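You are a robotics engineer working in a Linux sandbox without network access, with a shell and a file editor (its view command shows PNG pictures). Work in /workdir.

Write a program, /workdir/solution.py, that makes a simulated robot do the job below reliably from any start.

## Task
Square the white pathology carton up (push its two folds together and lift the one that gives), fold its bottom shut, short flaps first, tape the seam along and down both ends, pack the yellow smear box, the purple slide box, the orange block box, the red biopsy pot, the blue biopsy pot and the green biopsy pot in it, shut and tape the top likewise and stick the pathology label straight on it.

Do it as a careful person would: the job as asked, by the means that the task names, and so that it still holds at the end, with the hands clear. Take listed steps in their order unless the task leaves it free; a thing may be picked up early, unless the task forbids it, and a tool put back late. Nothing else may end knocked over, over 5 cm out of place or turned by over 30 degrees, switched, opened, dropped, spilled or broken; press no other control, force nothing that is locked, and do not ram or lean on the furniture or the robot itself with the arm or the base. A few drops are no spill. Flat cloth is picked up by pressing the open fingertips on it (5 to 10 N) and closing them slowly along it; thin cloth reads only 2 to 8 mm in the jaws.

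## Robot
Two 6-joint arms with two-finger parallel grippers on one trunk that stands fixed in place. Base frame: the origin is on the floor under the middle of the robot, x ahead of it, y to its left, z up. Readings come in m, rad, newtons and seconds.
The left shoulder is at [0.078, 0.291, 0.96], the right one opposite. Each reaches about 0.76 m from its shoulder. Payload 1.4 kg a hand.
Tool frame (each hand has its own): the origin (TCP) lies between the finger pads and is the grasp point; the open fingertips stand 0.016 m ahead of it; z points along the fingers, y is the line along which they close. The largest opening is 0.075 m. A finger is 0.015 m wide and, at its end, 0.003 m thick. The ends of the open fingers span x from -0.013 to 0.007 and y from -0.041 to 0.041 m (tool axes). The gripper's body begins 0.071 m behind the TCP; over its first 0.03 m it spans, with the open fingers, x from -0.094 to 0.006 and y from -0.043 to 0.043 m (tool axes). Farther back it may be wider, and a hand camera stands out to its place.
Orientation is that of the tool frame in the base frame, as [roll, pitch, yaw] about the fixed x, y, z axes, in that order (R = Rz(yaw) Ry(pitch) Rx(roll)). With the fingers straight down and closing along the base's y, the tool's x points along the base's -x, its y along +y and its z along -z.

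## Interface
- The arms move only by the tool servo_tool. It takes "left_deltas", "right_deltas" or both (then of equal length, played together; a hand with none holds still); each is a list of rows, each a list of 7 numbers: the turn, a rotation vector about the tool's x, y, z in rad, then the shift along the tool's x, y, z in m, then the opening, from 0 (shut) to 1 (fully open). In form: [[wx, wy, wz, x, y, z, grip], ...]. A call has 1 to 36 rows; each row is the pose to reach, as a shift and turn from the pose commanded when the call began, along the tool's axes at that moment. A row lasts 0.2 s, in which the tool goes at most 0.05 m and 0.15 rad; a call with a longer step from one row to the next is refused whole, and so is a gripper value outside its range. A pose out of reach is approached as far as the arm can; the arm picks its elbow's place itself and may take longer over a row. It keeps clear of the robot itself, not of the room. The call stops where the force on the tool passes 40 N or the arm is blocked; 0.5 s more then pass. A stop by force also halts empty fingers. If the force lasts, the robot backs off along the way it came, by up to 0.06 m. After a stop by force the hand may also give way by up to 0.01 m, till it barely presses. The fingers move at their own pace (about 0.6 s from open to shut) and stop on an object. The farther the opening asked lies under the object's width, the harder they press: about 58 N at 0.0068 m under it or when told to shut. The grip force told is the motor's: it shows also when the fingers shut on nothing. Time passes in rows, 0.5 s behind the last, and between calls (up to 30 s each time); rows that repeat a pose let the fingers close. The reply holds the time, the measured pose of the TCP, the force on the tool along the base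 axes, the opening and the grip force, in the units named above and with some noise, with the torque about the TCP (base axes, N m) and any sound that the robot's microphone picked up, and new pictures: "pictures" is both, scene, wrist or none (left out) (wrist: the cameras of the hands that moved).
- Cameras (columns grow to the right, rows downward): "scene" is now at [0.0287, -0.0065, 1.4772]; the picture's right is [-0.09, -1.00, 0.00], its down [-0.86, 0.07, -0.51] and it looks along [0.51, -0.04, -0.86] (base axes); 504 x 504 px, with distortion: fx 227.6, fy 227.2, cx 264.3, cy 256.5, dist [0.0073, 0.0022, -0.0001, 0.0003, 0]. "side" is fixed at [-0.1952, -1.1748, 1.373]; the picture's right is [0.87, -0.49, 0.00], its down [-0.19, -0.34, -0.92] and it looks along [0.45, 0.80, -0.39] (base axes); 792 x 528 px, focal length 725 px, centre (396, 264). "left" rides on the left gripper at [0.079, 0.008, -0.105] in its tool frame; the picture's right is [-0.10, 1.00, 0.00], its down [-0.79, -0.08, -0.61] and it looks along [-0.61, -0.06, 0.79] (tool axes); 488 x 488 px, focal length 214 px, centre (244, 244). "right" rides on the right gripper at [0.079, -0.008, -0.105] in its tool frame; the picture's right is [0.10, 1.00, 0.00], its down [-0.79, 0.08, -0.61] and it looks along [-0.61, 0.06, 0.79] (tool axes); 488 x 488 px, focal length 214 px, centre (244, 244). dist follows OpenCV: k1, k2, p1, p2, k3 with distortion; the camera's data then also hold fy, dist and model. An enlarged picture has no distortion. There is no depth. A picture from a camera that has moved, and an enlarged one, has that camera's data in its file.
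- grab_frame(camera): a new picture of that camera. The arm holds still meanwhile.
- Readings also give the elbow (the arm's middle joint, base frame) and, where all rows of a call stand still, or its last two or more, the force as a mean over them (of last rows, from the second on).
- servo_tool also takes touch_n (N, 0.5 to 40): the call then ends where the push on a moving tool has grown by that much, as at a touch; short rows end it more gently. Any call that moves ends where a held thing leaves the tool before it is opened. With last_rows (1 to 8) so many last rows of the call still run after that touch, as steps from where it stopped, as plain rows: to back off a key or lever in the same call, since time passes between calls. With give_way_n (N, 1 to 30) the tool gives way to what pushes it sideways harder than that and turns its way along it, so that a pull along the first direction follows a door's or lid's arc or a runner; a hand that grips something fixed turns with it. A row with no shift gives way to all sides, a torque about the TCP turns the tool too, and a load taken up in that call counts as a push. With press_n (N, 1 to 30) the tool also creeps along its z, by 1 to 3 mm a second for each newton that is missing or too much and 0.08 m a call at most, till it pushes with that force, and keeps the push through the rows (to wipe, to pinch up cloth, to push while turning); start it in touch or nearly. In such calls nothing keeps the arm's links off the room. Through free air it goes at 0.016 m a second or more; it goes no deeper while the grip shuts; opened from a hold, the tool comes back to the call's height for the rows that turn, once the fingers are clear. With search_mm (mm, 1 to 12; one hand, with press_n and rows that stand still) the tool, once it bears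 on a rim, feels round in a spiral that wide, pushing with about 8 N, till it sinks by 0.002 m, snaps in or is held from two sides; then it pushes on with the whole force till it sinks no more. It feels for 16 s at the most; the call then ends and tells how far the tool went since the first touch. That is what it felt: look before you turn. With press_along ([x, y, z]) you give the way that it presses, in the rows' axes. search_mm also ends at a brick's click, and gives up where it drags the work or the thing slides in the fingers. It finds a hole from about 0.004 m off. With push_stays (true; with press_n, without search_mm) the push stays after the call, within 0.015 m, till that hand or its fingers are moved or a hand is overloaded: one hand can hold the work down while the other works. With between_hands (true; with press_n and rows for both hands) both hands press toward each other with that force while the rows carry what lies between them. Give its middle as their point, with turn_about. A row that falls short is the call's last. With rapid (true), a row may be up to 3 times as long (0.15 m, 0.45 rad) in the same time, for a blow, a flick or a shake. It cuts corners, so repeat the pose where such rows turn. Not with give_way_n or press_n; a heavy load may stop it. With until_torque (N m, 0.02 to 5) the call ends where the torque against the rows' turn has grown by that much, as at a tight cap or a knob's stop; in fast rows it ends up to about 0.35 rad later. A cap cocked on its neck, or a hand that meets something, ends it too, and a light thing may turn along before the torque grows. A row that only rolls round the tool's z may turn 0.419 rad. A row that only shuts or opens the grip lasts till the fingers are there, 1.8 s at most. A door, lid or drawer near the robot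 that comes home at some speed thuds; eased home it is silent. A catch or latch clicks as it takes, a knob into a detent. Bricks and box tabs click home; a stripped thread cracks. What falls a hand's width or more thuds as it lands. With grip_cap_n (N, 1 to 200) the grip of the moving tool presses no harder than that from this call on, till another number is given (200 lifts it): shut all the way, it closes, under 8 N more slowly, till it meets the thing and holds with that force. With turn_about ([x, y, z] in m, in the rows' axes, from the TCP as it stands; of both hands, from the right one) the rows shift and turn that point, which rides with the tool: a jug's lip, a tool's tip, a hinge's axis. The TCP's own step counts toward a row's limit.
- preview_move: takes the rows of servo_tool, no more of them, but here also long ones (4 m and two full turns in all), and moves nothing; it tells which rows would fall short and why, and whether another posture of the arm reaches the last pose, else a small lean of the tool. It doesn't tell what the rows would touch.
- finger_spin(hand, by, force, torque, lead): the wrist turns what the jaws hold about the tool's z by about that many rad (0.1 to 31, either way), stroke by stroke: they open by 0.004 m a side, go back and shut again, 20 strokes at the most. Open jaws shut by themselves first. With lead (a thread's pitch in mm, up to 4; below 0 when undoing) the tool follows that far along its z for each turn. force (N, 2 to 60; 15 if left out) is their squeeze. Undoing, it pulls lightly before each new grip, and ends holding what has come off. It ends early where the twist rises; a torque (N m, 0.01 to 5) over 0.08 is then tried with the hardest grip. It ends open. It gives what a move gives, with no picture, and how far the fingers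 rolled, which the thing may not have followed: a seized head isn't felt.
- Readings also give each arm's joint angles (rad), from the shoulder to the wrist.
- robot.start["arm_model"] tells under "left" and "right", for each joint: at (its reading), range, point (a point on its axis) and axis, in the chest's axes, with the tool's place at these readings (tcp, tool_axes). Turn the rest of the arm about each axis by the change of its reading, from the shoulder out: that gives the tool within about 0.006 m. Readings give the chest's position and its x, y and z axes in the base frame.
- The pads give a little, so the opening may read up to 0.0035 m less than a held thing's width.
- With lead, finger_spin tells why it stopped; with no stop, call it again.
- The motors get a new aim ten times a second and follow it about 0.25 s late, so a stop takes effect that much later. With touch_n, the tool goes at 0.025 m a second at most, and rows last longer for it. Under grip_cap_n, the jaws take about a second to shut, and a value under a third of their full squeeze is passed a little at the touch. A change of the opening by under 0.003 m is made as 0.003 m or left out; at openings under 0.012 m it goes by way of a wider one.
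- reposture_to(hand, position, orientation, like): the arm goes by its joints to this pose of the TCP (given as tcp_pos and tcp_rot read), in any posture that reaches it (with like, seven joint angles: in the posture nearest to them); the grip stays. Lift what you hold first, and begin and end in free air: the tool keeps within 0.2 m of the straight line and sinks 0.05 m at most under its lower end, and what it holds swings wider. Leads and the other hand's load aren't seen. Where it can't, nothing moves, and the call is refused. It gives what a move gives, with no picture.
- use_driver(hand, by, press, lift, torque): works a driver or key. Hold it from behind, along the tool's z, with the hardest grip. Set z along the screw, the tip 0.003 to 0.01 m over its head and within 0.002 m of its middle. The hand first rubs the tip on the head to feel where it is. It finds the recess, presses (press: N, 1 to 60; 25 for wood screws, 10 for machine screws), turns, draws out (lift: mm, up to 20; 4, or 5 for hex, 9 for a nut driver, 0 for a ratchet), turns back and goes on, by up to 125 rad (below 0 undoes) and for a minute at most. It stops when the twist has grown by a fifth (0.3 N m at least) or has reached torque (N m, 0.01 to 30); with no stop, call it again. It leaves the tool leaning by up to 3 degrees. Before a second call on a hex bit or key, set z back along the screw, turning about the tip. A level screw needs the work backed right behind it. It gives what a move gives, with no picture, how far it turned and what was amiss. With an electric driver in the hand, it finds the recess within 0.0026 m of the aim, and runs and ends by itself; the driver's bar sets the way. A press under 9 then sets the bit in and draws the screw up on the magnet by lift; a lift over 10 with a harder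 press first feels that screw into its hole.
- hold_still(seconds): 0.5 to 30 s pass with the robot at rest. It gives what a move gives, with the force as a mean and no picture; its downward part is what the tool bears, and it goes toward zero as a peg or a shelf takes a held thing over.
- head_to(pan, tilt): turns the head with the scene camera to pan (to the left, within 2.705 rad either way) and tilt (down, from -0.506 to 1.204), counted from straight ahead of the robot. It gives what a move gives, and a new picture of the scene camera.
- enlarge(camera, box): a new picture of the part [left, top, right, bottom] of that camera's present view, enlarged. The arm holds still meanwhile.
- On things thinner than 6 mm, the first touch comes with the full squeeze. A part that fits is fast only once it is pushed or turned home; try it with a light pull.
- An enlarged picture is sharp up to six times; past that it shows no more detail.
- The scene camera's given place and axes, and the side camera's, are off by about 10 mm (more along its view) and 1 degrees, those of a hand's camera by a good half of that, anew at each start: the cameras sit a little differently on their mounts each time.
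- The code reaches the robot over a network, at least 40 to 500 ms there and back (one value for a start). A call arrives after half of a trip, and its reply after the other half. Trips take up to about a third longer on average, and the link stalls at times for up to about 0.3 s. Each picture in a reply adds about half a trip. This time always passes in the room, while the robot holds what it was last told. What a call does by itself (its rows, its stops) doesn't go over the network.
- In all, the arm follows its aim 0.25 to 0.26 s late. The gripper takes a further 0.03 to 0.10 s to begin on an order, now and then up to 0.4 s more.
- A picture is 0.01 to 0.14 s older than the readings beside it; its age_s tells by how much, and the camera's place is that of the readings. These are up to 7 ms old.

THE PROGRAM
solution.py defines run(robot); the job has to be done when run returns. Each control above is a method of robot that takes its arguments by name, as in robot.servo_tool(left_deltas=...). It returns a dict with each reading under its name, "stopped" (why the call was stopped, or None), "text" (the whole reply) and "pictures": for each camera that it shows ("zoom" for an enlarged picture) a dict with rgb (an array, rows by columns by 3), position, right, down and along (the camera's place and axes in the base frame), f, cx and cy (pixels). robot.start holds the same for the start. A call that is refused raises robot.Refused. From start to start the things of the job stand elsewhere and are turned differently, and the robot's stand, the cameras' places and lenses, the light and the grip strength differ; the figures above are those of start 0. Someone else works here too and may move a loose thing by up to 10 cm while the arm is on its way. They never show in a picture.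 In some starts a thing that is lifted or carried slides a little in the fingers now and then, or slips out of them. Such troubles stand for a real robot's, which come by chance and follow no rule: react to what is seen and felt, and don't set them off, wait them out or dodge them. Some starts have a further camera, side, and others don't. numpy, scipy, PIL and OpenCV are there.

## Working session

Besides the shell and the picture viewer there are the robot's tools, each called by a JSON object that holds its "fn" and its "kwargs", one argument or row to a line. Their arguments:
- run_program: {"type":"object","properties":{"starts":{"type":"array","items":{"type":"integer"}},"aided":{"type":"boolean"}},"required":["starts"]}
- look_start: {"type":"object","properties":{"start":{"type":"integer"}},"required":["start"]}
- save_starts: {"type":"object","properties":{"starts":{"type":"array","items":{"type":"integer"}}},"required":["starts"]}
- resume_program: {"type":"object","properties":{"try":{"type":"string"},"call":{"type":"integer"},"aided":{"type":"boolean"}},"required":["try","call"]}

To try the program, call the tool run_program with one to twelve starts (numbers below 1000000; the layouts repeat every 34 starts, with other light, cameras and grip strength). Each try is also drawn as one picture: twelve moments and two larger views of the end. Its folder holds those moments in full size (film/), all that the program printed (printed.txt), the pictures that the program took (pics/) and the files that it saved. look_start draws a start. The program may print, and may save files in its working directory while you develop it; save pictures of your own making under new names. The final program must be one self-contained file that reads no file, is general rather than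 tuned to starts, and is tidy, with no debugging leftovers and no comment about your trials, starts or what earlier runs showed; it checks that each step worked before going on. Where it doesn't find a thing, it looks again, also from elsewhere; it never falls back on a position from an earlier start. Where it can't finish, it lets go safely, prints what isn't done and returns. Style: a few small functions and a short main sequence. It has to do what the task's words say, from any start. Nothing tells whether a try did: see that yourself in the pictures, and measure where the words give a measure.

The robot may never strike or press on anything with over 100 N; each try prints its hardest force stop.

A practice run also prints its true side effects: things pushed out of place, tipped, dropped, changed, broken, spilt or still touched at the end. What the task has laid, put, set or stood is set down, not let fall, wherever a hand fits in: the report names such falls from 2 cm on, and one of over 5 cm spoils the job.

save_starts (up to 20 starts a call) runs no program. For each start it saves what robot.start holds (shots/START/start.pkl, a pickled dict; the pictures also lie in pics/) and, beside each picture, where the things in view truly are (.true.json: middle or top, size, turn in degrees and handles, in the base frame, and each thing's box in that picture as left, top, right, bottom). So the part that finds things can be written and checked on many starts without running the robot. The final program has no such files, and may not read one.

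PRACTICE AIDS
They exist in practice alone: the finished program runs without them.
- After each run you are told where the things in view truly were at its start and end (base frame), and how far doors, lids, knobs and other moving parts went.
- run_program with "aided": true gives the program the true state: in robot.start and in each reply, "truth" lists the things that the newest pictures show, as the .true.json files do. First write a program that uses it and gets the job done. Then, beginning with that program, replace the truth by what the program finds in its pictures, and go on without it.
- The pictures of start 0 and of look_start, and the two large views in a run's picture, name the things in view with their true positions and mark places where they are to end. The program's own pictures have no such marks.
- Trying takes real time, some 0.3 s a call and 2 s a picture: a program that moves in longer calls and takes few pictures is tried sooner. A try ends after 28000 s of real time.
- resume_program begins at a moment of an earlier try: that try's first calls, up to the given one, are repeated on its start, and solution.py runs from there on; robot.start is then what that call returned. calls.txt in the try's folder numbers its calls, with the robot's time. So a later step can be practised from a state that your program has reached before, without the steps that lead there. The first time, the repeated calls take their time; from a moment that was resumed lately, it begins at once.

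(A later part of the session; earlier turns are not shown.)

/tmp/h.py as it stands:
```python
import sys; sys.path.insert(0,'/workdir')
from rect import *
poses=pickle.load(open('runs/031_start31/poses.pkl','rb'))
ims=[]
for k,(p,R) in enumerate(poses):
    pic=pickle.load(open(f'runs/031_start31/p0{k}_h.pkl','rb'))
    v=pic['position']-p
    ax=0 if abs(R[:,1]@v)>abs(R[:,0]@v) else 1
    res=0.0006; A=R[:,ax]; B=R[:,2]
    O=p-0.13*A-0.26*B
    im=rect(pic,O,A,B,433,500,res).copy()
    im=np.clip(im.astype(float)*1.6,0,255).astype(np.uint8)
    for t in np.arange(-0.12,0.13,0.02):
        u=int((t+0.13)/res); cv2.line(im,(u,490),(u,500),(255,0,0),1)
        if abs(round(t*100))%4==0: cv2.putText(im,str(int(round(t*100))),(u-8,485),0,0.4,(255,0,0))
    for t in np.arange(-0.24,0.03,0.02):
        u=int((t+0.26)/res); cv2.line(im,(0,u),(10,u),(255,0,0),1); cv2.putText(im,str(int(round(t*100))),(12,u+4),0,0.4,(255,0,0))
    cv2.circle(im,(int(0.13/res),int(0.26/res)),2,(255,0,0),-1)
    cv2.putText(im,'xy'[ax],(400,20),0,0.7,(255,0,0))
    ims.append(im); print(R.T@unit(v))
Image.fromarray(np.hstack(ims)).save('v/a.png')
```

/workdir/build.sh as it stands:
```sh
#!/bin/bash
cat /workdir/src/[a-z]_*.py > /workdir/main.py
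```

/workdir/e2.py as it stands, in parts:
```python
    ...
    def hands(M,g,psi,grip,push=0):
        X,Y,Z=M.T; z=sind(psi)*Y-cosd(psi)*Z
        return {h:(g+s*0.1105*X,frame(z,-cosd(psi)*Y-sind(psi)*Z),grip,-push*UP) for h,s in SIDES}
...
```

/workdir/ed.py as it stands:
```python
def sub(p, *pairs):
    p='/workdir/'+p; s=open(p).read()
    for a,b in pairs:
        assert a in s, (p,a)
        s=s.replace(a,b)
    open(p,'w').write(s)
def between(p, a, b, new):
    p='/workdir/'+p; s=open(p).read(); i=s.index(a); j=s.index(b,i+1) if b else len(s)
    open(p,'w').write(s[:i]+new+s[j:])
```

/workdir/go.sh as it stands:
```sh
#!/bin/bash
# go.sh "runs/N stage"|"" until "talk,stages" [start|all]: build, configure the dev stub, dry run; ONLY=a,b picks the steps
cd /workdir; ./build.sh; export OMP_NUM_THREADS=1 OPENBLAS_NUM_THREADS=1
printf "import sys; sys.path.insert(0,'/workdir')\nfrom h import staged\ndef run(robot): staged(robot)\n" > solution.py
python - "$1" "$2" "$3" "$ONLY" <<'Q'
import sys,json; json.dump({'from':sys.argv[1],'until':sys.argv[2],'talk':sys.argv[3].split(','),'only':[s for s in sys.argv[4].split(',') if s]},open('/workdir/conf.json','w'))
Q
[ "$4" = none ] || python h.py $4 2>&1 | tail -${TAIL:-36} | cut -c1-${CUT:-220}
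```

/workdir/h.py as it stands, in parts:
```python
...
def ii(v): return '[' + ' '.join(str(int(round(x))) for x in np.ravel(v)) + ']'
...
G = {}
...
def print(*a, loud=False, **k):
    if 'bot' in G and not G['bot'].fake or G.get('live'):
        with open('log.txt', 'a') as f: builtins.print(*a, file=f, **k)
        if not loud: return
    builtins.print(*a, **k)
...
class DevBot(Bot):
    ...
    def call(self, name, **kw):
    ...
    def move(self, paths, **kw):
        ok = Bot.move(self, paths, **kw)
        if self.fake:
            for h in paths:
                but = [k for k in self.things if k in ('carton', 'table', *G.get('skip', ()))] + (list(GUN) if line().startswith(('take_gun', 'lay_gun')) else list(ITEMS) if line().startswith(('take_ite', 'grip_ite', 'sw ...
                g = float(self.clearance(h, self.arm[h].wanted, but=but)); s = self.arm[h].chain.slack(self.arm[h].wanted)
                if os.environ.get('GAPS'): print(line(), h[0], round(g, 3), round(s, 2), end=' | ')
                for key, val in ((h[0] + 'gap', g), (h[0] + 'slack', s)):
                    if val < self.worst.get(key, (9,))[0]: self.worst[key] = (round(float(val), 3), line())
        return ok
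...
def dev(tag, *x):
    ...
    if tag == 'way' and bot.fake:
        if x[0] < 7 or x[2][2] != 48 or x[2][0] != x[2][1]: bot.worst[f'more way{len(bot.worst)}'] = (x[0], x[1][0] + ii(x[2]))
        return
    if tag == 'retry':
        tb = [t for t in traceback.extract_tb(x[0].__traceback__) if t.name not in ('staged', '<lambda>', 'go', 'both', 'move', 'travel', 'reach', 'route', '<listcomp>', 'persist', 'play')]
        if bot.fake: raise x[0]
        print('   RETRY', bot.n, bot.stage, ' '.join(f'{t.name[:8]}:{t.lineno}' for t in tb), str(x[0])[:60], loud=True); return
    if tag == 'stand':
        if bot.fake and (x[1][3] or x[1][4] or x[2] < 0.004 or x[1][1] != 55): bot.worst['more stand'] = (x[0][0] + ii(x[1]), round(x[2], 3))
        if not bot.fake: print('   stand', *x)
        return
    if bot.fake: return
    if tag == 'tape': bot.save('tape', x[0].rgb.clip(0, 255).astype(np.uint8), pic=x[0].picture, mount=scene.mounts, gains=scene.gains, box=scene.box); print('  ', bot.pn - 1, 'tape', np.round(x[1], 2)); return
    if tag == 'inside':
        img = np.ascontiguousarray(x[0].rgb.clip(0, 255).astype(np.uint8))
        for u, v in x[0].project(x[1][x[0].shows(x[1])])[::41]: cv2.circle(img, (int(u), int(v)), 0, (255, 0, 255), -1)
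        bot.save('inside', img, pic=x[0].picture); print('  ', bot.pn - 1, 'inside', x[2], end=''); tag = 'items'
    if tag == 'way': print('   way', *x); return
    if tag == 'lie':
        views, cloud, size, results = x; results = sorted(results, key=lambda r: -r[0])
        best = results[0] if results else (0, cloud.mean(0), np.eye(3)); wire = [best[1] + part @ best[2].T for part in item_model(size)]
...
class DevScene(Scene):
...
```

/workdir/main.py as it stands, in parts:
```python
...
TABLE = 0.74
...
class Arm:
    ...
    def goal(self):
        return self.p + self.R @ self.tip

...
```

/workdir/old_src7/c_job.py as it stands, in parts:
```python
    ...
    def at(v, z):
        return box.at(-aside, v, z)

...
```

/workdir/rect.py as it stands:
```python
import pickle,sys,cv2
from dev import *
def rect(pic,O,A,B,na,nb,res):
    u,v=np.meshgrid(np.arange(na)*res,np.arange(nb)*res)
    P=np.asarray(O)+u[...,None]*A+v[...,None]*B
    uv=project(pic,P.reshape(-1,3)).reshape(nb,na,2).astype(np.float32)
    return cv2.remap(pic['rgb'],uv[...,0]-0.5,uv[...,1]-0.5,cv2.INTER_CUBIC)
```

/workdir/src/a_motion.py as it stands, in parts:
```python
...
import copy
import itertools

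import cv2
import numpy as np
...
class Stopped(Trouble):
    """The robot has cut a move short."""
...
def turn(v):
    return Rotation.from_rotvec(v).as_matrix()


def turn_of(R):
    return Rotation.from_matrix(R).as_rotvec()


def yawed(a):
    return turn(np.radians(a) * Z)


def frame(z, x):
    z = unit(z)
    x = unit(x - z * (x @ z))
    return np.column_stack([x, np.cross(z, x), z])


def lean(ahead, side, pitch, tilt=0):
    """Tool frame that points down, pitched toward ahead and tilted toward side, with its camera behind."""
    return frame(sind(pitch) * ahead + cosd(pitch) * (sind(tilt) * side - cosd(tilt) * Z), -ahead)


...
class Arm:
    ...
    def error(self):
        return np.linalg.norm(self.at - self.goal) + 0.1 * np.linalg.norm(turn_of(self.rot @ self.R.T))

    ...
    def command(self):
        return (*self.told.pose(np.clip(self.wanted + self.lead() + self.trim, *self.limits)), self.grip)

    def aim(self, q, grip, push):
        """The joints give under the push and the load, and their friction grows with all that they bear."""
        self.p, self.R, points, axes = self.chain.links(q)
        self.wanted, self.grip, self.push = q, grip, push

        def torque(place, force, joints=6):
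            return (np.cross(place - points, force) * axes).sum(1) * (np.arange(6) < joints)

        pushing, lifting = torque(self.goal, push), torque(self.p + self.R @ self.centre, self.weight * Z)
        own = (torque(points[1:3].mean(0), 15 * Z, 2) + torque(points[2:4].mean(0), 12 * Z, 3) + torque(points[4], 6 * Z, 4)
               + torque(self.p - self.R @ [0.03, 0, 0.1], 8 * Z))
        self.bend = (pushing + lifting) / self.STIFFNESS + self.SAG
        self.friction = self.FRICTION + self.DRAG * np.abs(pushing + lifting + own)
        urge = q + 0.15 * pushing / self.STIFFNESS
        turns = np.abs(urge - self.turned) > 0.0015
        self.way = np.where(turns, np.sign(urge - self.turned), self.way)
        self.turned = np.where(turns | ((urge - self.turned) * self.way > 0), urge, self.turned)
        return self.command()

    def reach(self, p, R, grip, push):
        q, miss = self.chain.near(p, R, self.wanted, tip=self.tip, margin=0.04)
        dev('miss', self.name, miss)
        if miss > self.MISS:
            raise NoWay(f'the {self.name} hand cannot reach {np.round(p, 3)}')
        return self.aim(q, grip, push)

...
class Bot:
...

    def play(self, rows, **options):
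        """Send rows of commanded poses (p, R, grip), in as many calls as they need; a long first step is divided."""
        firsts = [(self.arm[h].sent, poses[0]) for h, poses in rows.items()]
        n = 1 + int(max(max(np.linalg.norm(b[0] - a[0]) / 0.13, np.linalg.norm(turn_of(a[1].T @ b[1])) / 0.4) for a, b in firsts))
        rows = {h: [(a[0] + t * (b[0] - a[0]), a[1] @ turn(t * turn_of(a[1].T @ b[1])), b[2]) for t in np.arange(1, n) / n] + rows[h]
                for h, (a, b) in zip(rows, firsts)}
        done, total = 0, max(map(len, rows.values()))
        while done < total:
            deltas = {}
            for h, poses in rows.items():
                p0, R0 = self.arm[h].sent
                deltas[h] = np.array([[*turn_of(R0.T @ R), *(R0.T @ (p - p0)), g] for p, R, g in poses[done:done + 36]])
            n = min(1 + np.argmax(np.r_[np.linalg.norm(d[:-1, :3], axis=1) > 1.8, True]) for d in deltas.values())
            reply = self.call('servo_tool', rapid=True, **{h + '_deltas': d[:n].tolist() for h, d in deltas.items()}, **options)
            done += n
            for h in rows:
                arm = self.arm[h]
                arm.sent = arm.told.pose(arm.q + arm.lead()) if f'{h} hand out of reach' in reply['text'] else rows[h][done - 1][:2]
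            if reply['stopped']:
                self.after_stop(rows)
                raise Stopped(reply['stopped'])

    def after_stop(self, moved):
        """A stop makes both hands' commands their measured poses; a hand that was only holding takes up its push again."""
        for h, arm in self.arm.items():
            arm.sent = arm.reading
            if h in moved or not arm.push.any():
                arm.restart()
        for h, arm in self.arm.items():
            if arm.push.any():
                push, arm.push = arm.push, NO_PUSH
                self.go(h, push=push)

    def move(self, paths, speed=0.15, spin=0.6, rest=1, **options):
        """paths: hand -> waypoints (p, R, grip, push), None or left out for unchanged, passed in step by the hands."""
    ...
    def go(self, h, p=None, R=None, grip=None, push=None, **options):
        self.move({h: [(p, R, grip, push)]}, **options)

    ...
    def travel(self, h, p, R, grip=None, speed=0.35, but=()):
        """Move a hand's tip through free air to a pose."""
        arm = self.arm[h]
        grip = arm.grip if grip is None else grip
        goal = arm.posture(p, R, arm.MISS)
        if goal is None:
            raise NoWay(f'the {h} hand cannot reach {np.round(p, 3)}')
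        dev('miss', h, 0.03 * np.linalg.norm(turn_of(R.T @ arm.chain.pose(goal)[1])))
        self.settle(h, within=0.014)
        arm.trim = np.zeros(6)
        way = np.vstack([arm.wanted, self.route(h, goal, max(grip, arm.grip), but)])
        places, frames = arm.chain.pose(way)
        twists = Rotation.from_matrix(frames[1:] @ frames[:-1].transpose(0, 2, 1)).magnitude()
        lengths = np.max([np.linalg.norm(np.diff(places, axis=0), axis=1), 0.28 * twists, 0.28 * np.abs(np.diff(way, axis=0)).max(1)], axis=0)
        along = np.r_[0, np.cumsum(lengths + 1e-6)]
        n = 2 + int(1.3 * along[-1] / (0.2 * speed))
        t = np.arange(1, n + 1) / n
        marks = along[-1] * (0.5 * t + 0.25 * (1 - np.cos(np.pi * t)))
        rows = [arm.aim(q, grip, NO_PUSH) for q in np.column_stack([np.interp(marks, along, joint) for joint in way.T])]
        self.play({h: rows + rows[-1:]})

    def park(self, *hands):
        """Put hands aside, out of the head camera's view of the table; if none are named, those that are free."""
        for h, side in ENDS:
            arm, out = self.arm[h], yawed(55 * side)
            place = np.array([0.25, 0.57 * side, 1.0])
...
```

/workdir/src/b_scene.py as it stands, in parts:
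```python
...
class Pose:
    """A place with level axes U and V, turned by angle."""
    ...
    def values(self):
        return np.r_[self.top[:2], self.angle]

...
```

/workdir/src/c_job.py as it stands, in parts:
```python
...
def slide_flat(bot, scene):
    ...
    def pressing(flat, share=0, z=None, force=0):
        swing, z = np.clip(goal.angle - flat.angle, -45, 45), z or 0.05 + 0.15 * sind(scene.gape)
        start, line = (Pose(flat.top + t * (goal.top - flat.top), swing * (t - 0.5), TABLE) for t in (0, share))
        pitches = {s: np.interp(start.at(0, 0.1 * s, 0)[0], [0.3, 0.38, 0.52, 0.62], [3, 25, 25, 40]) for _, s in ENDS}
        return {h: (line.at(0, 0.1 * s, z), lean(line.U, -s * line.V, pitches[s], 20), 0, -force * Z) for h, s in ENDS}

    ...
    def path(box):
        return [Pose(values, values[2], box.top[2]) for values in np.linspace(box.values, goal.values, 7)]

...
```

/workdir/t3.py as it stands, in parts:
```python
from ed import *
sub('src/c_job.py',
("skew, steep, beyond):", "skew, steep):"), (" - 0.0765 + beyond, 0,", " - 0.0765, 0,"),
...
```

```bash
cd /workdir && python - <<'E'
from ed import *
between('src/a_motion.py', '    def play(self, rows, **options):', '    def after_stop(self, moved):', '''    def play(self, rows, **options):
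        """Send rows of commanded poses (p, R, grip), in as many calls as they need; a long first step is divided.
        A row that falls short ends its call for both hands."""
        while all(rows.values()):
            parts = 1 + int(max(np.linalg.norm(self.arm[h].row(*poses[0])[:6] / np.repeat([0.3, 0.07], 3)) for h, poses in rows.items()))
            rows = {h: [toward(self.arm[h].sent, poses[0], t / parts) for t in range(parts)] + poses for h, poses in rows.items()}
            deltas = {h: np.array([self.arm[h].row(*pose) for pose in poses[1:37]]) for h, poses in rows.items()}
            n = min(1 + np.argmax(np.r_[np.linalg.norm(d[:-1, :3], axis=1) > 1.8, True]) for d in deltas.values())
            reply = self.call('servo_tool', rapid=True, **{h + '_deltas': d[:n].tolist() for h, d in deltas.items()}, **options)
            short = re.findall(r'(\\w+) hand out of reach.*?row (\\d+).*?short by ([\\d.]+)', reply['text'])
            n = min([n] + [int(row) for _, row, _ in short])
            for h, poses in rows.items():
                lack = sum(float(way) for hand, _, way in short if hand == h)
                self.arm[h].sent = toward(poses[n], poses[n - 1], lack / max(lack, np.linalg.norm(poses[n][0] - poses[n - 1][0]), 1e-6))[:2]
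            self.check_stop(rows)
            rows = {h: poses[max(n, parts) + 1:] for h, poses in rows.items()}

    def renew(self, h):
        """Rows count from the last command, so their errors add up; this tells a free hand its whole pose anew."""
        arm = self.arm[h]
        arm.way = np.sign(arm.wanted - arm.q)
        p, R, _ = arm.command()
        with contextlib.suppress(Trouble):
            self.call('reposture_to', hand=h, position=p.tolist(), orientation=Rotation.from_matrix(R).as_euler('xyz').tolist(),
                      like=np.insert(arm.q, 2, 0).tolist())
            arm.sent = p, R
        self.check_stop([h])

''')
sub('src/a_motion.py', ('''    def after_stop(self, moved):
        """A stop makes both hands' commands their measured poses; a hand that was only holding takes up its push again."""
''','''    def check_stop(self, moved):
        """A stop makes both hands' commands their measured poses; a hand that was only holding takes up its push again."""
        why = self.last['stopped']
        if not why:
            return
'''), ('''                self.go(h, push=push)
''','''                self.go(h, push=push)
        raise Stopped(why)
'''), ('import itertools\n', 'import itertools\nimport re\n'),
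('''def frame(z, x):''', '''def toward(start, end, share):
    """The pose (p, R, ...) that lies a share of the way between two."""
    return start[0] + share * (end[0] - start[0]), start[1] @ turn(share * turn_of(start[1].T @ end[1])), *end[2:]


def frame(z, x):'''),
('''    def aim(self, q, grip, push):''', '''    def row(self, p, R, grip):
        p0, R0 = self.sent
        return np.r_[turn_of(R0.T @ R), R0.T @ (p - p0), grip]

    def aim(self, q, grip, push):'''),
('''        self.play({h: rows + rows[-1:]})
''', '''        self.play({h: rows + rows[-1:]})
        if 0.009 < arm.error() < 0.07:
            dev('astray', h)
            self.renew(h)
            dev('astray', h)
'''))
sub('src/c_job.py', ("[0.3, 0.38, 0.52, 0.62], [3, 25, 25, 40]", "[0.28, 0.38, 0.52, 0.62], [-10, 25, 25, 40]"))
sub('h.py', ("    if tag == 'tape': bot.save", "    if tag == 'astray': a = bot.arm[x[0]]; bot.real[x[0]] = a.sent; print('   ASTRAY', bot.n, bot.stage, x[0], round(a.error() * 1000), a.weight); return\n    if tag == 'tape': bot.save"))
E
./build.sh; sed -n '/def play/,/def move/p' src/a_motion.py | tail -22
cat > e7.py <<'E'
import sys; sys.path.insert(0,'/workdir')
from h import *
import h
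def run(robot):
    bot = DevBot(robot); scene = DevScene(bot); G.update(bot=bot, scene=scene)
    P = builtins.print
    def show(tag):
        P(tag, *[ii((a.at - a.goal) * 1000) + f'{a.error()*1000:.0f} w{a.width*1000:.0f}' for hh, a in bot.arm.items()], round(bot.last['time'], 1), bot.n)
    a = bot.arm['right']
    bot.park(); R = lean(*yawed(0).T[:2], 0)
    bot.travel('right', np.array([0.36, -0.04, 0.79]), lean(*yawed(0).T[:2], 25)); show('at')
    L = bot.arm['left'].goal
    bot.move({'right': [(np.array([0.305, -0.04, 0.79]),)], 'left': [(L + 0.05 * Z,)]}, speed=0.06); show('in')
    bot.go('right', grip=0.3, rest=2); show('grip')
    bot.move({'right': [(np.array([0.38, -0.04, 0.79]),)], 'left': [(L,)]}, speed=0.06); show('out')
    bot.park(); show('park')
    robot.servo_tool(right_deltas=[[0.04, -0.03, 0.03, 0.01, 0.0, -0.01, 1]])
    bot.travel('right', np.array([0.45, -0.2, 0.95]), R); show('renewed')
    bot.park(); show('park')
E
cp e7.py solution.py
```

```text
        with contextlib.suppress(Trouble):
            self.call('reposture_to', hand=h, position=p.tolist(), orientation=Rotation.from_matrix(R).as_euler('xyz').tolist(),
                      like=np.insert(arm.q, 2, 0).tolist())
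            arm.sent = p, R
        self.check_stop([h])

    def check_stop(self, moved):
        """A stop makes both hands' commands their measured poses; a hand that was only holding takes up its push again."""
        why = self.last['stopped']
        if not why:
            return
        for h, arm in self.arm.items():
            arm.sent = arm.reading
            if h in moved or not arm.push.any():
                arm.restart()
        for h, arm in self.arm.items():
            if arm.push.any():
                push, arm.push = arm.push, NO_PUSH
                self.go(h, push=push)
        raise Stopped(why)

    def move(self, paths, speed=0.15, spin=0.6, rest=1, **options):
```

{"fn": "run_program", "kwargs": {
  "starts": [0],
  "aided": true
}}

```text
start 0: the program ran to its end; ended at 29 s after 11 calls; force stops 0; side effects: none; picture: runs/121_start0/film.png
truly, at the start (base frame, m): yellow smear box middle [0.5, 0.395, 0.755], turned -170.0 degrees; white pathology carton inside top [0.472, 0.003, 0.818], turned -83.0 degrees; purple slide box middle [0.525, 0.227, 0.759], turned -169.0 degrees; orange block box middle [0.513, 0.311, 0.761], turned -175.0 degrees; red biopsy pot middle [0.431, 0.213, 0.765], turned -172.0 degrees; blue biopsy pot middle [0.419, 0.297, 0.765], turned -172.0 degrees; green biopsy pot middle [0.406, 0.381, 0.765], turned -172.0 degrees; pathology label middle [0.476, -0.505, 0.815], turned -110.0 degrees; white pathology carton front bottom flap middle [0.428, -0.002, 0.742], turned to 0.0 degrees (shut 90.0, open 0.0); white pathology carton left bottom flap middle [0.428, 0.033, 0.748], turned to 0.0 degrees (shut 90.0, open 0.0); white pathology carton back bottom flap middle [0.445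, -0.151, 0.751], turned to 0.0 degrees (shut 90.0, open 0.0); white pathology carton right bottom flap middle [0.453, -0.185, 0.744], turned to -0.0 degrees (shut 90.0, open 0.0); white pathology carton left wall middle [0.512, 0.043, 0.748], turned to 2.0 degrees (shut 90.0, open 0.0); specimen tray middle [0.473, 0.305, 0.746], turned -172.0 degrees; white pathology carton back wall middle [0.533, -0.141, 0.751], turned to 178.0 degrees (shut 90.0, open 0.0); white pathology carton right wall middle [0.537, -0.176, 0.744], turned to 2.0 degrees (shut 90.0, open 0.0)
truly, at the end (base frame, m): yellow smear box middle [0.5, 0.395, 0.755], turned -170.0 degrees; white pathology carton inside top [0.472, 0.003, 0.818], turned -83.0 degrees; purple slide box middle [0.525, 0.227, 0.759], turned -169.0 degrees; orange block box middle [0.513, 0.311, 0.761], turned -175.0 degrees; red biopsy pot middle [0.431, 0.213, 0.765], turned -172.0 degrees; blue biopsy pot middle [0.419, 0.297, 0.765], turned -172.0 degrees; green biopsy pot middle [0.406, 0.381, 0.765], turned -172.0 degrees; pathology label middle [0.476, -0.505, 0.815], turned -110.0 degrees; label feeder middle [0.5, -0.514, 0.777], turned -110.0 degrees; specimen tray middle [0.473, 0.305, 0.746], turned -172.0 degrees
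truly, parts that move: white pathology carton front bottom flap turns from 90 (shut) to 0 (open) degrees: 0 at the start, 0 to 0 on the way, 0 at the end; white pathology carton left bottom flap turns from 90 (shut) to 0 (open) degrees: 0 at the start, 0 to 0 on the way, 0 at the end; white pathology carton back bottom flap turns from 90 (shut) to 0 (open) degrees: 0 at the start, 0 to 0 on the way, 0 at the end; white pathology carton right bottom flap turns from 90 (shut) to 0 (open) degrees: -0 at the start, -0 to -0 on the way, -0 at the end; white pathology carton left wall turns from 90 (shut) to 0 (open) degrees: 2 at the start, 2 to 2 on the way, 2 at the end; white pathology carton back wall turns from 90 (shut) to 0 (open) degrees: 178 at the start, 178 to 178 on the way, 178 at the end; white pathology carton right wall turns from 90 (shut) to 0 (open) degrees: 2 at the start, 2 to 2 on the way, 2 at the end; white pathology carton left top flap turns from 90 (shut) to 0 (open) degrees: 0 at the start, 0 to 0 on the way, 0 at the end
at [1 2 1]3 w75 [-1 1 0]2 w75 10.3 3
in [-1 -1 1]2 w75 [1 -1 -1]2 w75 12.2 4
grip [-1 -1 1]2 w75 [0 -1 -1]2 w23 13.8 5
out [-1 1 -1]2 w75 [0 0 1]1 w23 16.2 6
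park [0 1 -1]2 w75 [-1 0 0]2 w23 20.0 7
renewed [-1 1 -1]2 w75 [1 2 -2]3 w23 25.7 9
park [-1 1 -1]2 w75 [-1 0 1]2 w23 28.7 10
```

```bash
cd /workdir && sed -i 's/0.305, -0.04, 0.79/0.27, -0.04, 0.775/' e7.py && cp e7.py solution.py
```

```text
(no output)
```

{"fn": "run_program", "kwargs": {
  "starts": [0]
}}

```text
start 0: the program ran to its end; ended at 37 s after 20 calls; force stops 0; side effects: none; picture: runs/122_start0/film.png
truly, at the start (base frame, m): yellow smear box middle [0.5, 0.395, 0.755], turned -170.0 degrees; white pathology carton inside top [0.472, 0.003, 0.818], turned -83.0 degrees; purple slide box middle [0.525, 0.227, 0.759], turned -169.0 degrees; orange block box middle [0.513, 0.311, 0.761], turned -175.0 degrees; red biopsy pot middle [0.431, 0.213, 0.765], turned -172.0 degrees; blue biopsy pot middle [0.419, 0.297, 0.765], turned -172.0 degrees; green biopsy pot middle [0.406, 0.381, 0.765], turned -172.0 degrees; pathology label middle [0.476, -0.505, 0.815], turned -110.0 degrees; white pathology carton front bottom flap middle [0.428, -0.002, 0.742], turned to 0.0 degrees (shut 90.0, open 0.0); white pathology carton left bottom flap middle [0.428, 0.033, 0.748], turned to 0.0 degrees (shut 90.0, open 0.0); white pathology carton back bottom flap middle [0.445, -0.151, 0.751], turned to 0.0 degrees (shut 90.0, open 0.0); white pathology carton right bottom flap middle [0.453, -0.185, 0.744], turned to -0.0 degrees (shut 90.0, open 0.0); white pathology carton left wall middle [0.512, 0.043, 0.748], turned to 2.0 degrees (shut 90.0, open 0.0); specimen tray middle [0.473, 0.305, 0.746], turned -172.0 degrees; white pathology carton back wall middle [0.533, -0.141, 0.751], turned to 178.0 degrees (shut 90.0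, open 0.0); white pathology carton right wall middle [0.537, -0.176, 0.744], turned to 2.0 degrees (shut 90.0, open 0.0)
truly, at the end (base frame, m): yellow smear box middle [0.5, 0.395, 0.755], turned -170.0 degrees; white pathology carton inside top [0.472, 0.003, 0.818], turned -83.0 degrees; purple slide box middle [0.525, 0.227, 0.759], turned -169.0 degrees; orange block box middle [0.513, 0.311, 0.761], turned -175.0 degrees; red biopsy pot middle [0.431, 0.213, 0.765], turned -172.0 degrees; blue biopsy pot middle [0.419, 0.297, 0.765], turned -172.0 degrees; green biopsy pot middle [0.406, 0.381, 0.765], turned -172.0 degrees; pathology label middle [0.476, -0.505, 0.815], turned -110.0 degrees; label feeder middle [0.5, -0.514, 0.777], turned -110.0 degrees; specimen tray middle [0.473, 0.305, 0.746], turned -172.0 degrees
truly, parts that move: white pathology carton front bottom flap turns from 90 (shut) to 0 (open) degrees: 0 at the start, 0 to 0 on the way, 0 at the end; white pathology carton left bottom flap turns from 90 (shut) to 0 (open) degrees: 0 at the start, 0 to 0 on the way, 0 at the end; white pathology carton back bottom flap turns from 90 (shut) to 0 (open) degrees: 0 at the start, 0 to 0 on the way, 0 at the end; white pathology carton right bottom flap turns from 90 (shut) to 0 (open) degrees: -0 at the start, -0 to -0 on the way, -0 at the end; white pathology carton left wall turns from 90 (shut) to 0 (open) degrees: 2 at the start, 2 to 2 on the way, 2 at the end; white pathology carton back wall turns from 90 (shut) to 0 (open) degrees: 178 at the start, 178 to 178 on the way, 178 at the end; white pathology carton right wall turns from 90 (shut) to 0 (open) degrees: 2 at the start, 2 to 2 on the way, 2 at the end; white pathology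 carton left top flap turns from 90 (shut) to 0 (open) degrees: 0 at the start, 0 to 0 on the way, 0 at the end
at [2 3 2]6 w75 [-1 1 1]3 w75 10.3 3
   NOTE 4  ["right hand out of reach, approached as far as the arm can: row 5 (row 5: the arm would meet the robot's body; short by 0.004 m and 0.0 rad)"]
   NOTE 5  ["right hand out of reach, approached as far as the arm can: row 1 (row 1: the arm would meet the robot's body; short by 0.014 m and 0.0 rad)"]
   NOTE 6  ["right hand out of reach, approached as far as the arm can: row 1 (row 1: the arm would meet the robot's body; short by 0.026 m and 0.0 rad)"]
   NOTE 7  ["right hand out of reach, approached as far as the arm can: row 1 (row 1: the arm would meet the robot's body; short by 0.036 m and 0.0 rad)"]
   NOTE 8  ["right hand out of reach, approached as far as the arm can: row 1 (row 1: the arm would meet the robot's body; short by 0.036 m and 0.0 rad)"]
in [-1 -2 1]2 w75 [38 0 5]39 w75 16.0 8
   NOTE 9  ["right hand out of reach, approached as far as the arm can: row 1 (row 1: the arm would meet the robot's body; short by 0.036 m and 0.0 rad)"]
   NOTE 10  ["right hand out of reach, approached as far as the arm can: row 1 (row 1: the arm would meet the robot's body; short by 0.037 m and 0.0 rad)"]
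   NOTE 11  ["right hand out of reach, approached as far as the arm can: row 1 (row 1: the arm would meet the robot's body; short by 0.036 m and 0.0 rad)"]
grip [-1 -1 1]2 w75 [38 0 5]39 w23 19.4 11
   NOTE 12  ["right hand out of reach, approached as far as the arm can: row 1 (row 1: the arm would meet the robot's body; short by 0.036 m and 0.087 rad)"]
   NOTE 13  ["right hand out of reach, approached as far as the arm can: row 1 (row 1: the arm would meet the robot's body; short by 0.025 m and 0.087 rad)"]
   NOTE 14  ["right hand out of reach, approached as far as the arm can: row 1 (row 1: the arm would meet the robot's body; short by 0.015 m and 0.087 rad)"]
out [0 1 0]1 w75 [2 2 2]4 w23 24.8 15
park [0 1 0]1 w75 [0 0 1]1 w23 28.6 16
renewed [0 1 0]1 w75 [0 1 -2]3 w23 34.1 18
park [-1 0 0]1 w75 [-1 0 1]2 w23 37.1 19
```

```bash
cd /workdir
NOROUTE=1 CUT=330 TAIL=40 G=-0.012 S=0 ./go.sh "" rub "all" all
```

```text
0 | FAIL stand persist:2310 dev:104 persist:2308 stand_up:1510 overturn:1459 carry:1495 dev:107 list index out of range
1 | FAIL stand persist:2310 dev:104 persist:2308 stand_up:1510 overturn:1459 carry:1495 dev:107 list index out of range
2 | FAIL stand persist:2310 dev:104 persist:2308 stand_up:1510 overturn:1459 carry:1495 dev:107 list index out of range
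3 | FAIL stand persist:2310 dev:104 persist:2308 stand_up:1510 overturn:1459 carry:1495 dev:107 list index out of range
4 | FAIL stand persist:2310 dev:104 persist:2308 stand_up:1510 overturn:1459 carry:1495 dev:107 list index out of range
5 | FAIL stand persist:2310 dev:104 persist:2308 stand_up:1510 overturn:1459 carry:1495 dev:107 list index out of range
6 | FAIL stand persist:2310 dev:104 persist:2308 stand_up:1510 overturn:1459 carry:1495 dev:107 list index out of range
7 | FAIL stand persist:2310 dev:104 persist:2308 stand_up:1510 overturn:1459 carry:1495 dev:107 list index out of range
8 | FAIL stand persist:2310 dev:104 persist:2308 stand_up:1510 overturn:1459 carry:1495 dev:107 list index out of range
9 | FAIL stand persist:2310 dev:104 persist:2308 stand_up:1510 overturn:1459 carry:1495 dev:107 list index out of range
10 | FAIL stand persist:2310 dev:104 persist:2308 stand_up:1510 overturn:1459 carry:1495 dev:107 list index out of range
11 | FAIL stand persist:2310 dev:104 persist:2308 stand_up:1510 overturn:1459 carry:1495 dev:107 list index out of range
12 | FAIL stand persist:2310 dev:104 persist:2308 stand_up:1510 overturn:1459 carry:1495 dev:107 list index out of range
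13 | FAIL stand persist:2310 dev:104 persist:2308 stand_up:1510 overturn:1459 carry:1495 dev:107 list index out of range
14 | FAIL stand persist:2310 dev:104 persist:2308 stand_up:1510 overturn:1459 carry:1495 dev:107 list index out of range
15 | FAIL stand persist:2310 dev:104 persist:2308 stand_up:1510 overturn:1459 carry:1495 dev:107 list index out of range
16 | FAIL stand persist:2310 dev:104 persist:2308 stand_up:1510 overturn:1459 carry:1495 dev:107 list index out of range
17 | FAIL stand persist:2310 dev:104 persist:2308 stand_up:1510 overturn:1459 carry:1495 dev:107 list index out of range
18 | FAIL stand persist:2310 dev:104 persist:2308 stand_up:1510 overturn:1459 carry:1495 dev:107 list index out of range
19 | square dev=8@rslide_fl:1359 | FAIL stand persist:2310 dev:104 persist:2308 stand_up:1510 overturn:1459 carry:1495 dev:107 list index out of range
20 | FAIL stand persist:2310 dev:104 persist:2308 stand_up:1510 overturn:1459 carry:1495 dev:107 list index out of range
21 | FAIL stand persist:2310 dev:104 persist:2308 stand_up:1510 overturn:1459 carry:1495 dev:107 list index out of range
22 | FAIL stand persist:2310 dev:104 persist:2308 stand_up:1510 overturn:1459 carry:1495 dev:107 list index out of range
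23 | stand more stand=r[-1 55 0 1]@0.007 | longs more way0=7@l[1 -1 48] | tipover dev=4@rclasp:1716 | FAIL stand2 persist:2310 dev:104 persist:2308 stand_up:1510 overturn:1459 carry:1495 dev:107 list index out of range
24 | FAIL stand persist:2310 dev:104 persist:2308 stand_up:1510 overturn:1459 carry:1495 dev:107 list index out of range
25 | FAIL stand persist:2310 dev:104 persist:2308 stand_up:1510 overturn:1459 carry:1495 dev:107 list index out of range
26 | FAIL stand persist:2310 dev:104 persist:2308 stand_up:1510 overturn:1459 carry:1495 dev:107 list index out of range
27 | FAIL stand persist:2310 dev:104 persist:2308 stand_up:1510 overturn:1459 carry:1495 dev:107 list index out of range
28 | FAIL stand persist:2310 dev:104 persist:2308 stand_up:1510 overturn:1459 carry:1495 dev:107 list index out of range
29 | FAIL stand persist:2310 dev:104 persist:2308 stand_up:1510 overturn:1459 carry:1495 dev:107 list index out of range
30 | FAIL stand persist:2310 dev:104 persist:2308 stand_up:1510 overturn:1459 carry:1495 dev:107 list index out of range
31 | FAIL stand persist:2310 dev:104 persist:2308 stand_up:1510 overturn:1459 carry:1495 dev:107 list index out of range
32 | FAIL stand persist:2310 dev:104 persist:2308 stand_up:1510 overturn:1459 carry:1495 dev:107 list index out of range
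33 | FAIL stand persist:2310 dev:104 persist:2308 stand_up:1510 overturn:1459 carry:1495 dev:107 list index out of range
```

```bash
cd /workdir && python - <<'E'
from ed import *
sub('h.py', ("(x[1][3] or x[1][4] or", "(x[1][2] or x[1][3] or"))
sub('src/c_job.py', ("        start, line = (Pose(flat.top + t * (goal.top - flat.top), swing * (t - 0.5), TABLE) for t in (0, share))\n        pitches = {s: np.interp(start.at(", "        halfway, line = (Pose(flat.top + t * (goal.top - flat.top), swing * (t - 0.5), TABLE) for t in (share / 2, share))\n        pitches = {s: np.interp(halfway.at("))
E
NOROUTE=1 CUT=330 TAIL=40 G=-0.012 S=0 ./go.sh "" rub "all" all
```

```text
0 | purple lgap=-0.017@close_on:2018 | orange lgap=-0.02@close_on:2018 | red lgap=-0.02@close_on:2018 | blue lgap=-0.02@close_on:2018 | green lgap=-0.02@close_on:2018
1 | yellow more yel=11@ | purple lgap=-0.017@close_on:2018 | orange lgap=-0.02@close_on:2018 | red lgap=-0.02@close_on:2018 | blue lgap=-0.02@close_on:2018 | green lgap=-0.02@close_on:2018
2 | purple lgap=-0.017@close_on:2018 | orange lgap=-0.02@close_on:2018 | red lgap=-0.02@close_on:2018 | blue lgap=-0.02@close_on:2018 | green lgap=-0.02@close_on:2018
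3 | stand more stand=l[1 55 -20 0]@0.005 | purple lgap=-0.017@close_on:2018 | orange lgap=-0.02@close_on:2018 | red lgap=-0.02@close_on:2018 | blue lgap=-0.02@close_on:2018 | green lgap=-0.02@close_on:2018
4 | purple lgap=-0.017@close_on:2018 | orange lgap=-0.02@close_on:2018 | red lgap=-0.02@close_on:2018 | blue lgap=-0.02@close_on:2018 | green lgap=-0.02@close_on:2018
5 | stand more stand=r[-1 55 -20 0]@0.007 | gunturn rest=[30 -39 69]@0.013 | purple lgap=-0.017@close_on:2018 | orange lgap=-0.02@close_on:2018 | red lgap=-0.02@close_on:2018 | blue lgap=-0.02@close_on:2018 | green lgap=-0.02@close_on:2018
6 | stand more stand=l[1 50 -20 0]@-0.0 | purple lgap=-0.017@close_on:2018 | orange lgap=-0.02@close_on:2018 | red lgap=-0.02@close_on:2018 | blue lgap=-0.02@close_on:2018 | green lgap=-0.02@close_on:2018
7 | purple lgap=-0.017@close_on:2018 | orange lgap=-0.02@close_on:2018 | red lgap=-0.02@close_on:2018 | blue lgap=-0.02@close_on:2018 | green lgap=-0.02@close_on:2018
8 | stand more stand=r[-1 55 -20 0]@0.007 | purple lgap=-0.017@close_on:2018 | orange lgap=-0.02@close_on:2018 | red lgap=-0.02@close_on:2018 | blue lgap=-0.02@close_on:2018 | green lgap=-0.02@close_on:2018
9 | purple lgap=-0.017@close_on:2018 | orange lgap=-0.02@close_on:2018 | red lgap=-0.02@close_on:2018 | blue lgap=-0.02@close_on:2018 | green lgap=-0.02@close_on:2018
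10 | purple lgap=-0.017@close_on:2018 | orange lgap=-0.02@close_on:2018 | red lgap=-0.02@close_on:2018 | blue lgap=-0.02@close_on:2018 | green lgap=-0.02@close_on:2018
11 | purple lgap=-0.017@close_on:2018 | orange lgap=-0.02@close_on:2018 | red lgap=-0.02@close_on:2018 | blue lgap=-0.02@close_on:2018 | green lgap=-0.02@close_on:2018
12 | purple lgap=-0.017@close_on:2018 | orange lgap=-0.02@close_on:2018 | red lgap=-0.02@close_on:2018 | blue lgap=-0.02@close_on:2018 | green lgap=-0.02@close_on:2018
13 | purple lgap=-0.017@close_on:2018 | orange lgap=-0.02@close_on:2018 | red lgap=-0.02@close_on:2018 | blue lgap=-0.02@close_on:2018 | green lgap=-0.02@close_on:2018
14 | purple lgap=-0.017@close_on:2018 | orange lgap=-0.02@close_on:2018 | red lgap=-0.02@close_on:2018 | blue lgap=-0.02@close_on:2018 | green lgap=-0.02@close_on:2018
15 | purple lgap=-0.018@close_on:2018 | orange lgap=-0.02@close_on:2018 | red lgap=-0.02@close_on:2018 | blue lgap=-0.02@close_on:2018 | green lgap=-0.02@close_on:2018
16 | purple lgap=-0.017@close_on:2018 | orange lgap=-0.02@close_on:2018 | red lgap=-0.02@close_on:2018 | blue lgap=-0.02@close_on:2018 | green lgap=-0.02@close_on:2018
17 | purple lgap=-0.016@close_on:2018 | orange lgap=-0.02@close_on:2018 | red lgap=-0.02@close_on:2018 | blue lgap=-0.02@close_on:2018 | green lgap=-0.02@close_on:2018
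18 | purple lgap=-0.017@close_on:2018 | orange lgap=-0.02@close_on:2018 | red lgap=-0.02@close_on:2018 | blue lgap=-0.02@close_on:2018 | green lgap=-0.02@close_on:2018
19 | stand more stand=r[-1 55 -20 0]@0.007 | purple lgap=-0.017@close_on:2018 | orange lgap=-0.02@close_on:2018 | red lgap=-0.02@close_on:2018 | blue lgap=-0.02@close_on:2018 | green lgap=-0.02@close_on:2018 | stick bend=64@(10, 0.0001)
20 | stand more stand=r[-1 55 -20 0]@0.007 | purple lgap=-0.017@close_on:2018 | orange lgap=-0.02@close_on:2018 | red lgap=-0.02@close_on:2018 | blue lgap=-0.02@close_on:2018 | green lgap=-0.02@close_on:2018 | stick bend=48@(0, 0.0001)
21 | purple lgap=-0.017@close_on:2018 | orange lgap=-0.02@close_on:2018 | red lgap=-0.02@close_on:2018 | blue lgap=-0.02@close_on:2018 | green lgap=-0.02@close_on:2018
22 | purple lgap=-0.017@close_on:2018 | orange lgap=-0.02@close_on:2018 | red lgap=-0.02@close_on:2018 | blue lgap=-0.02@close_on:2018 | green lgap=-0.02@close_on:2018
23 | stand more stand=r[-1 55 0 1]@0.007 | longs more way0=7@l[1 -1 48] | tipover dev=4@rclasp:1716 | stand2 more stand=r[-1 55 -20 0]@0.007 | yellow dev=5@lput_item:2131 | purple lgap=-0.017@close_on:2018 | purple dev=7@lput_item:2135 | orange lgap=-0.02@close_on:2018 | orange dev=5@lput_item:2131 | red lgap=-0.02@close_on:2018
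24 | purple lgap=-0.017@close_on:2018 | orange lgap=-0.02@close_on:2018 | red lgap=-0.02@close_on:2018 | blue lgap=-0.02@close_on:2018 | green lgap=-0.02@close_on:2018
25 | purple more pur=21@ | purple lgap=-0.016@close_on:2018 | orange lgap=-0.02@close_on:2018 | red lgap=-0.02@close_on:2018 | blue lgap=-0.02@close_on:2018 | green lgap=-0.02@close_on:2018
26 | stand more stand=l[1 50 -20 0]@-0.005 | purple lgap=-0.017@close_on:2018 | orange lgap=-0.02@close_on:2018 | red lgap=-0.02@close_on:2018 | blue lgap=-0.02@close_on:2018 | green lgap=-0.02@close_on:2018
27 | purple lgap=-0.017@close_on:2018 | orange lgap=-0.02@close_on:2018 | red lgap=-0.02@close_on:2018 | blue lgap=-0.02@close_on:2018 | green lgap=-0.02@close_on:2018
28 | yellow more yel=11@ | purple lgap=-0.017@close_on:2018 | orange lgap=-0.02@close_on:2018 | red lgap=-0.02@close_on:2018 | blue lgap=-0.02@close_on:2018 | green lgap=-0.02@close_on:2018
29 | stand more stand=r[-1 55 -20 0]@0.007 | purple lgap=-0.017@close_on:2018 | orange lgap=-0.02@close_on:2018 | red lgap=-0.02@close_on:2018 | blue lgap=-0.02@close_on:2018 | green lgap=-0.02@close_on:2018
30 | purple lgap=-0.017@close_on:2018 | orange lgap=-0.02@close_on:2018 | red lgap=-0.02@close_on:2018 | blue lgap=-0.02@close_on:2018 | green lgap=-0.02@close_on:2018
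31 | purple lgap=-0.017@close_on:2018 | orange more ora=-20@ | orange lgap=-0.019@close_on:2018 | red lgap=-0.02@close_on:2018 | blue lgap=-0.02@close_on:2018 | green lgap=-0.02@close_on:2018
32 | gunturn rest=[26 -10 -59]@0.009 | purple lgap=-0.017@close_on:2018 | orange lgap=-0.02@close_on:2018 | red lgap=-0.02@close_on:2018 | blue lgap=-0.02@close_on:2018 | green lgap=-0.02@close_on:2018
33 | gunturn rest=[35 -39 58]@0.012 | purple more tiltpur=-0.041@ | purple more pur=27@ | purple lgap=-0.017@close_on:2018 | orange lgap=-0.02@close_on:2018 | red lgap=-0.02@close_on:2018 | blue lgap=-0.02@close_on:2018 | green lgap=-0.02@close_on:2018
```

```bash
cd /workdir && sed -i "s/('take_ite', 'grip_ite', 'swivel_i')/('take_ite', 'grip_ite', 'swivel_i', 'close_on', 'lift_ite')/" h.py && ONLY=survey,calL,calR,labeltest,droptest ./go.sh "" rub "all" none; cat solution.py
```

```text
import sys; sys.path.insert(0,'/workdir')
from h import staged
def run(robot): staged(robot)
```

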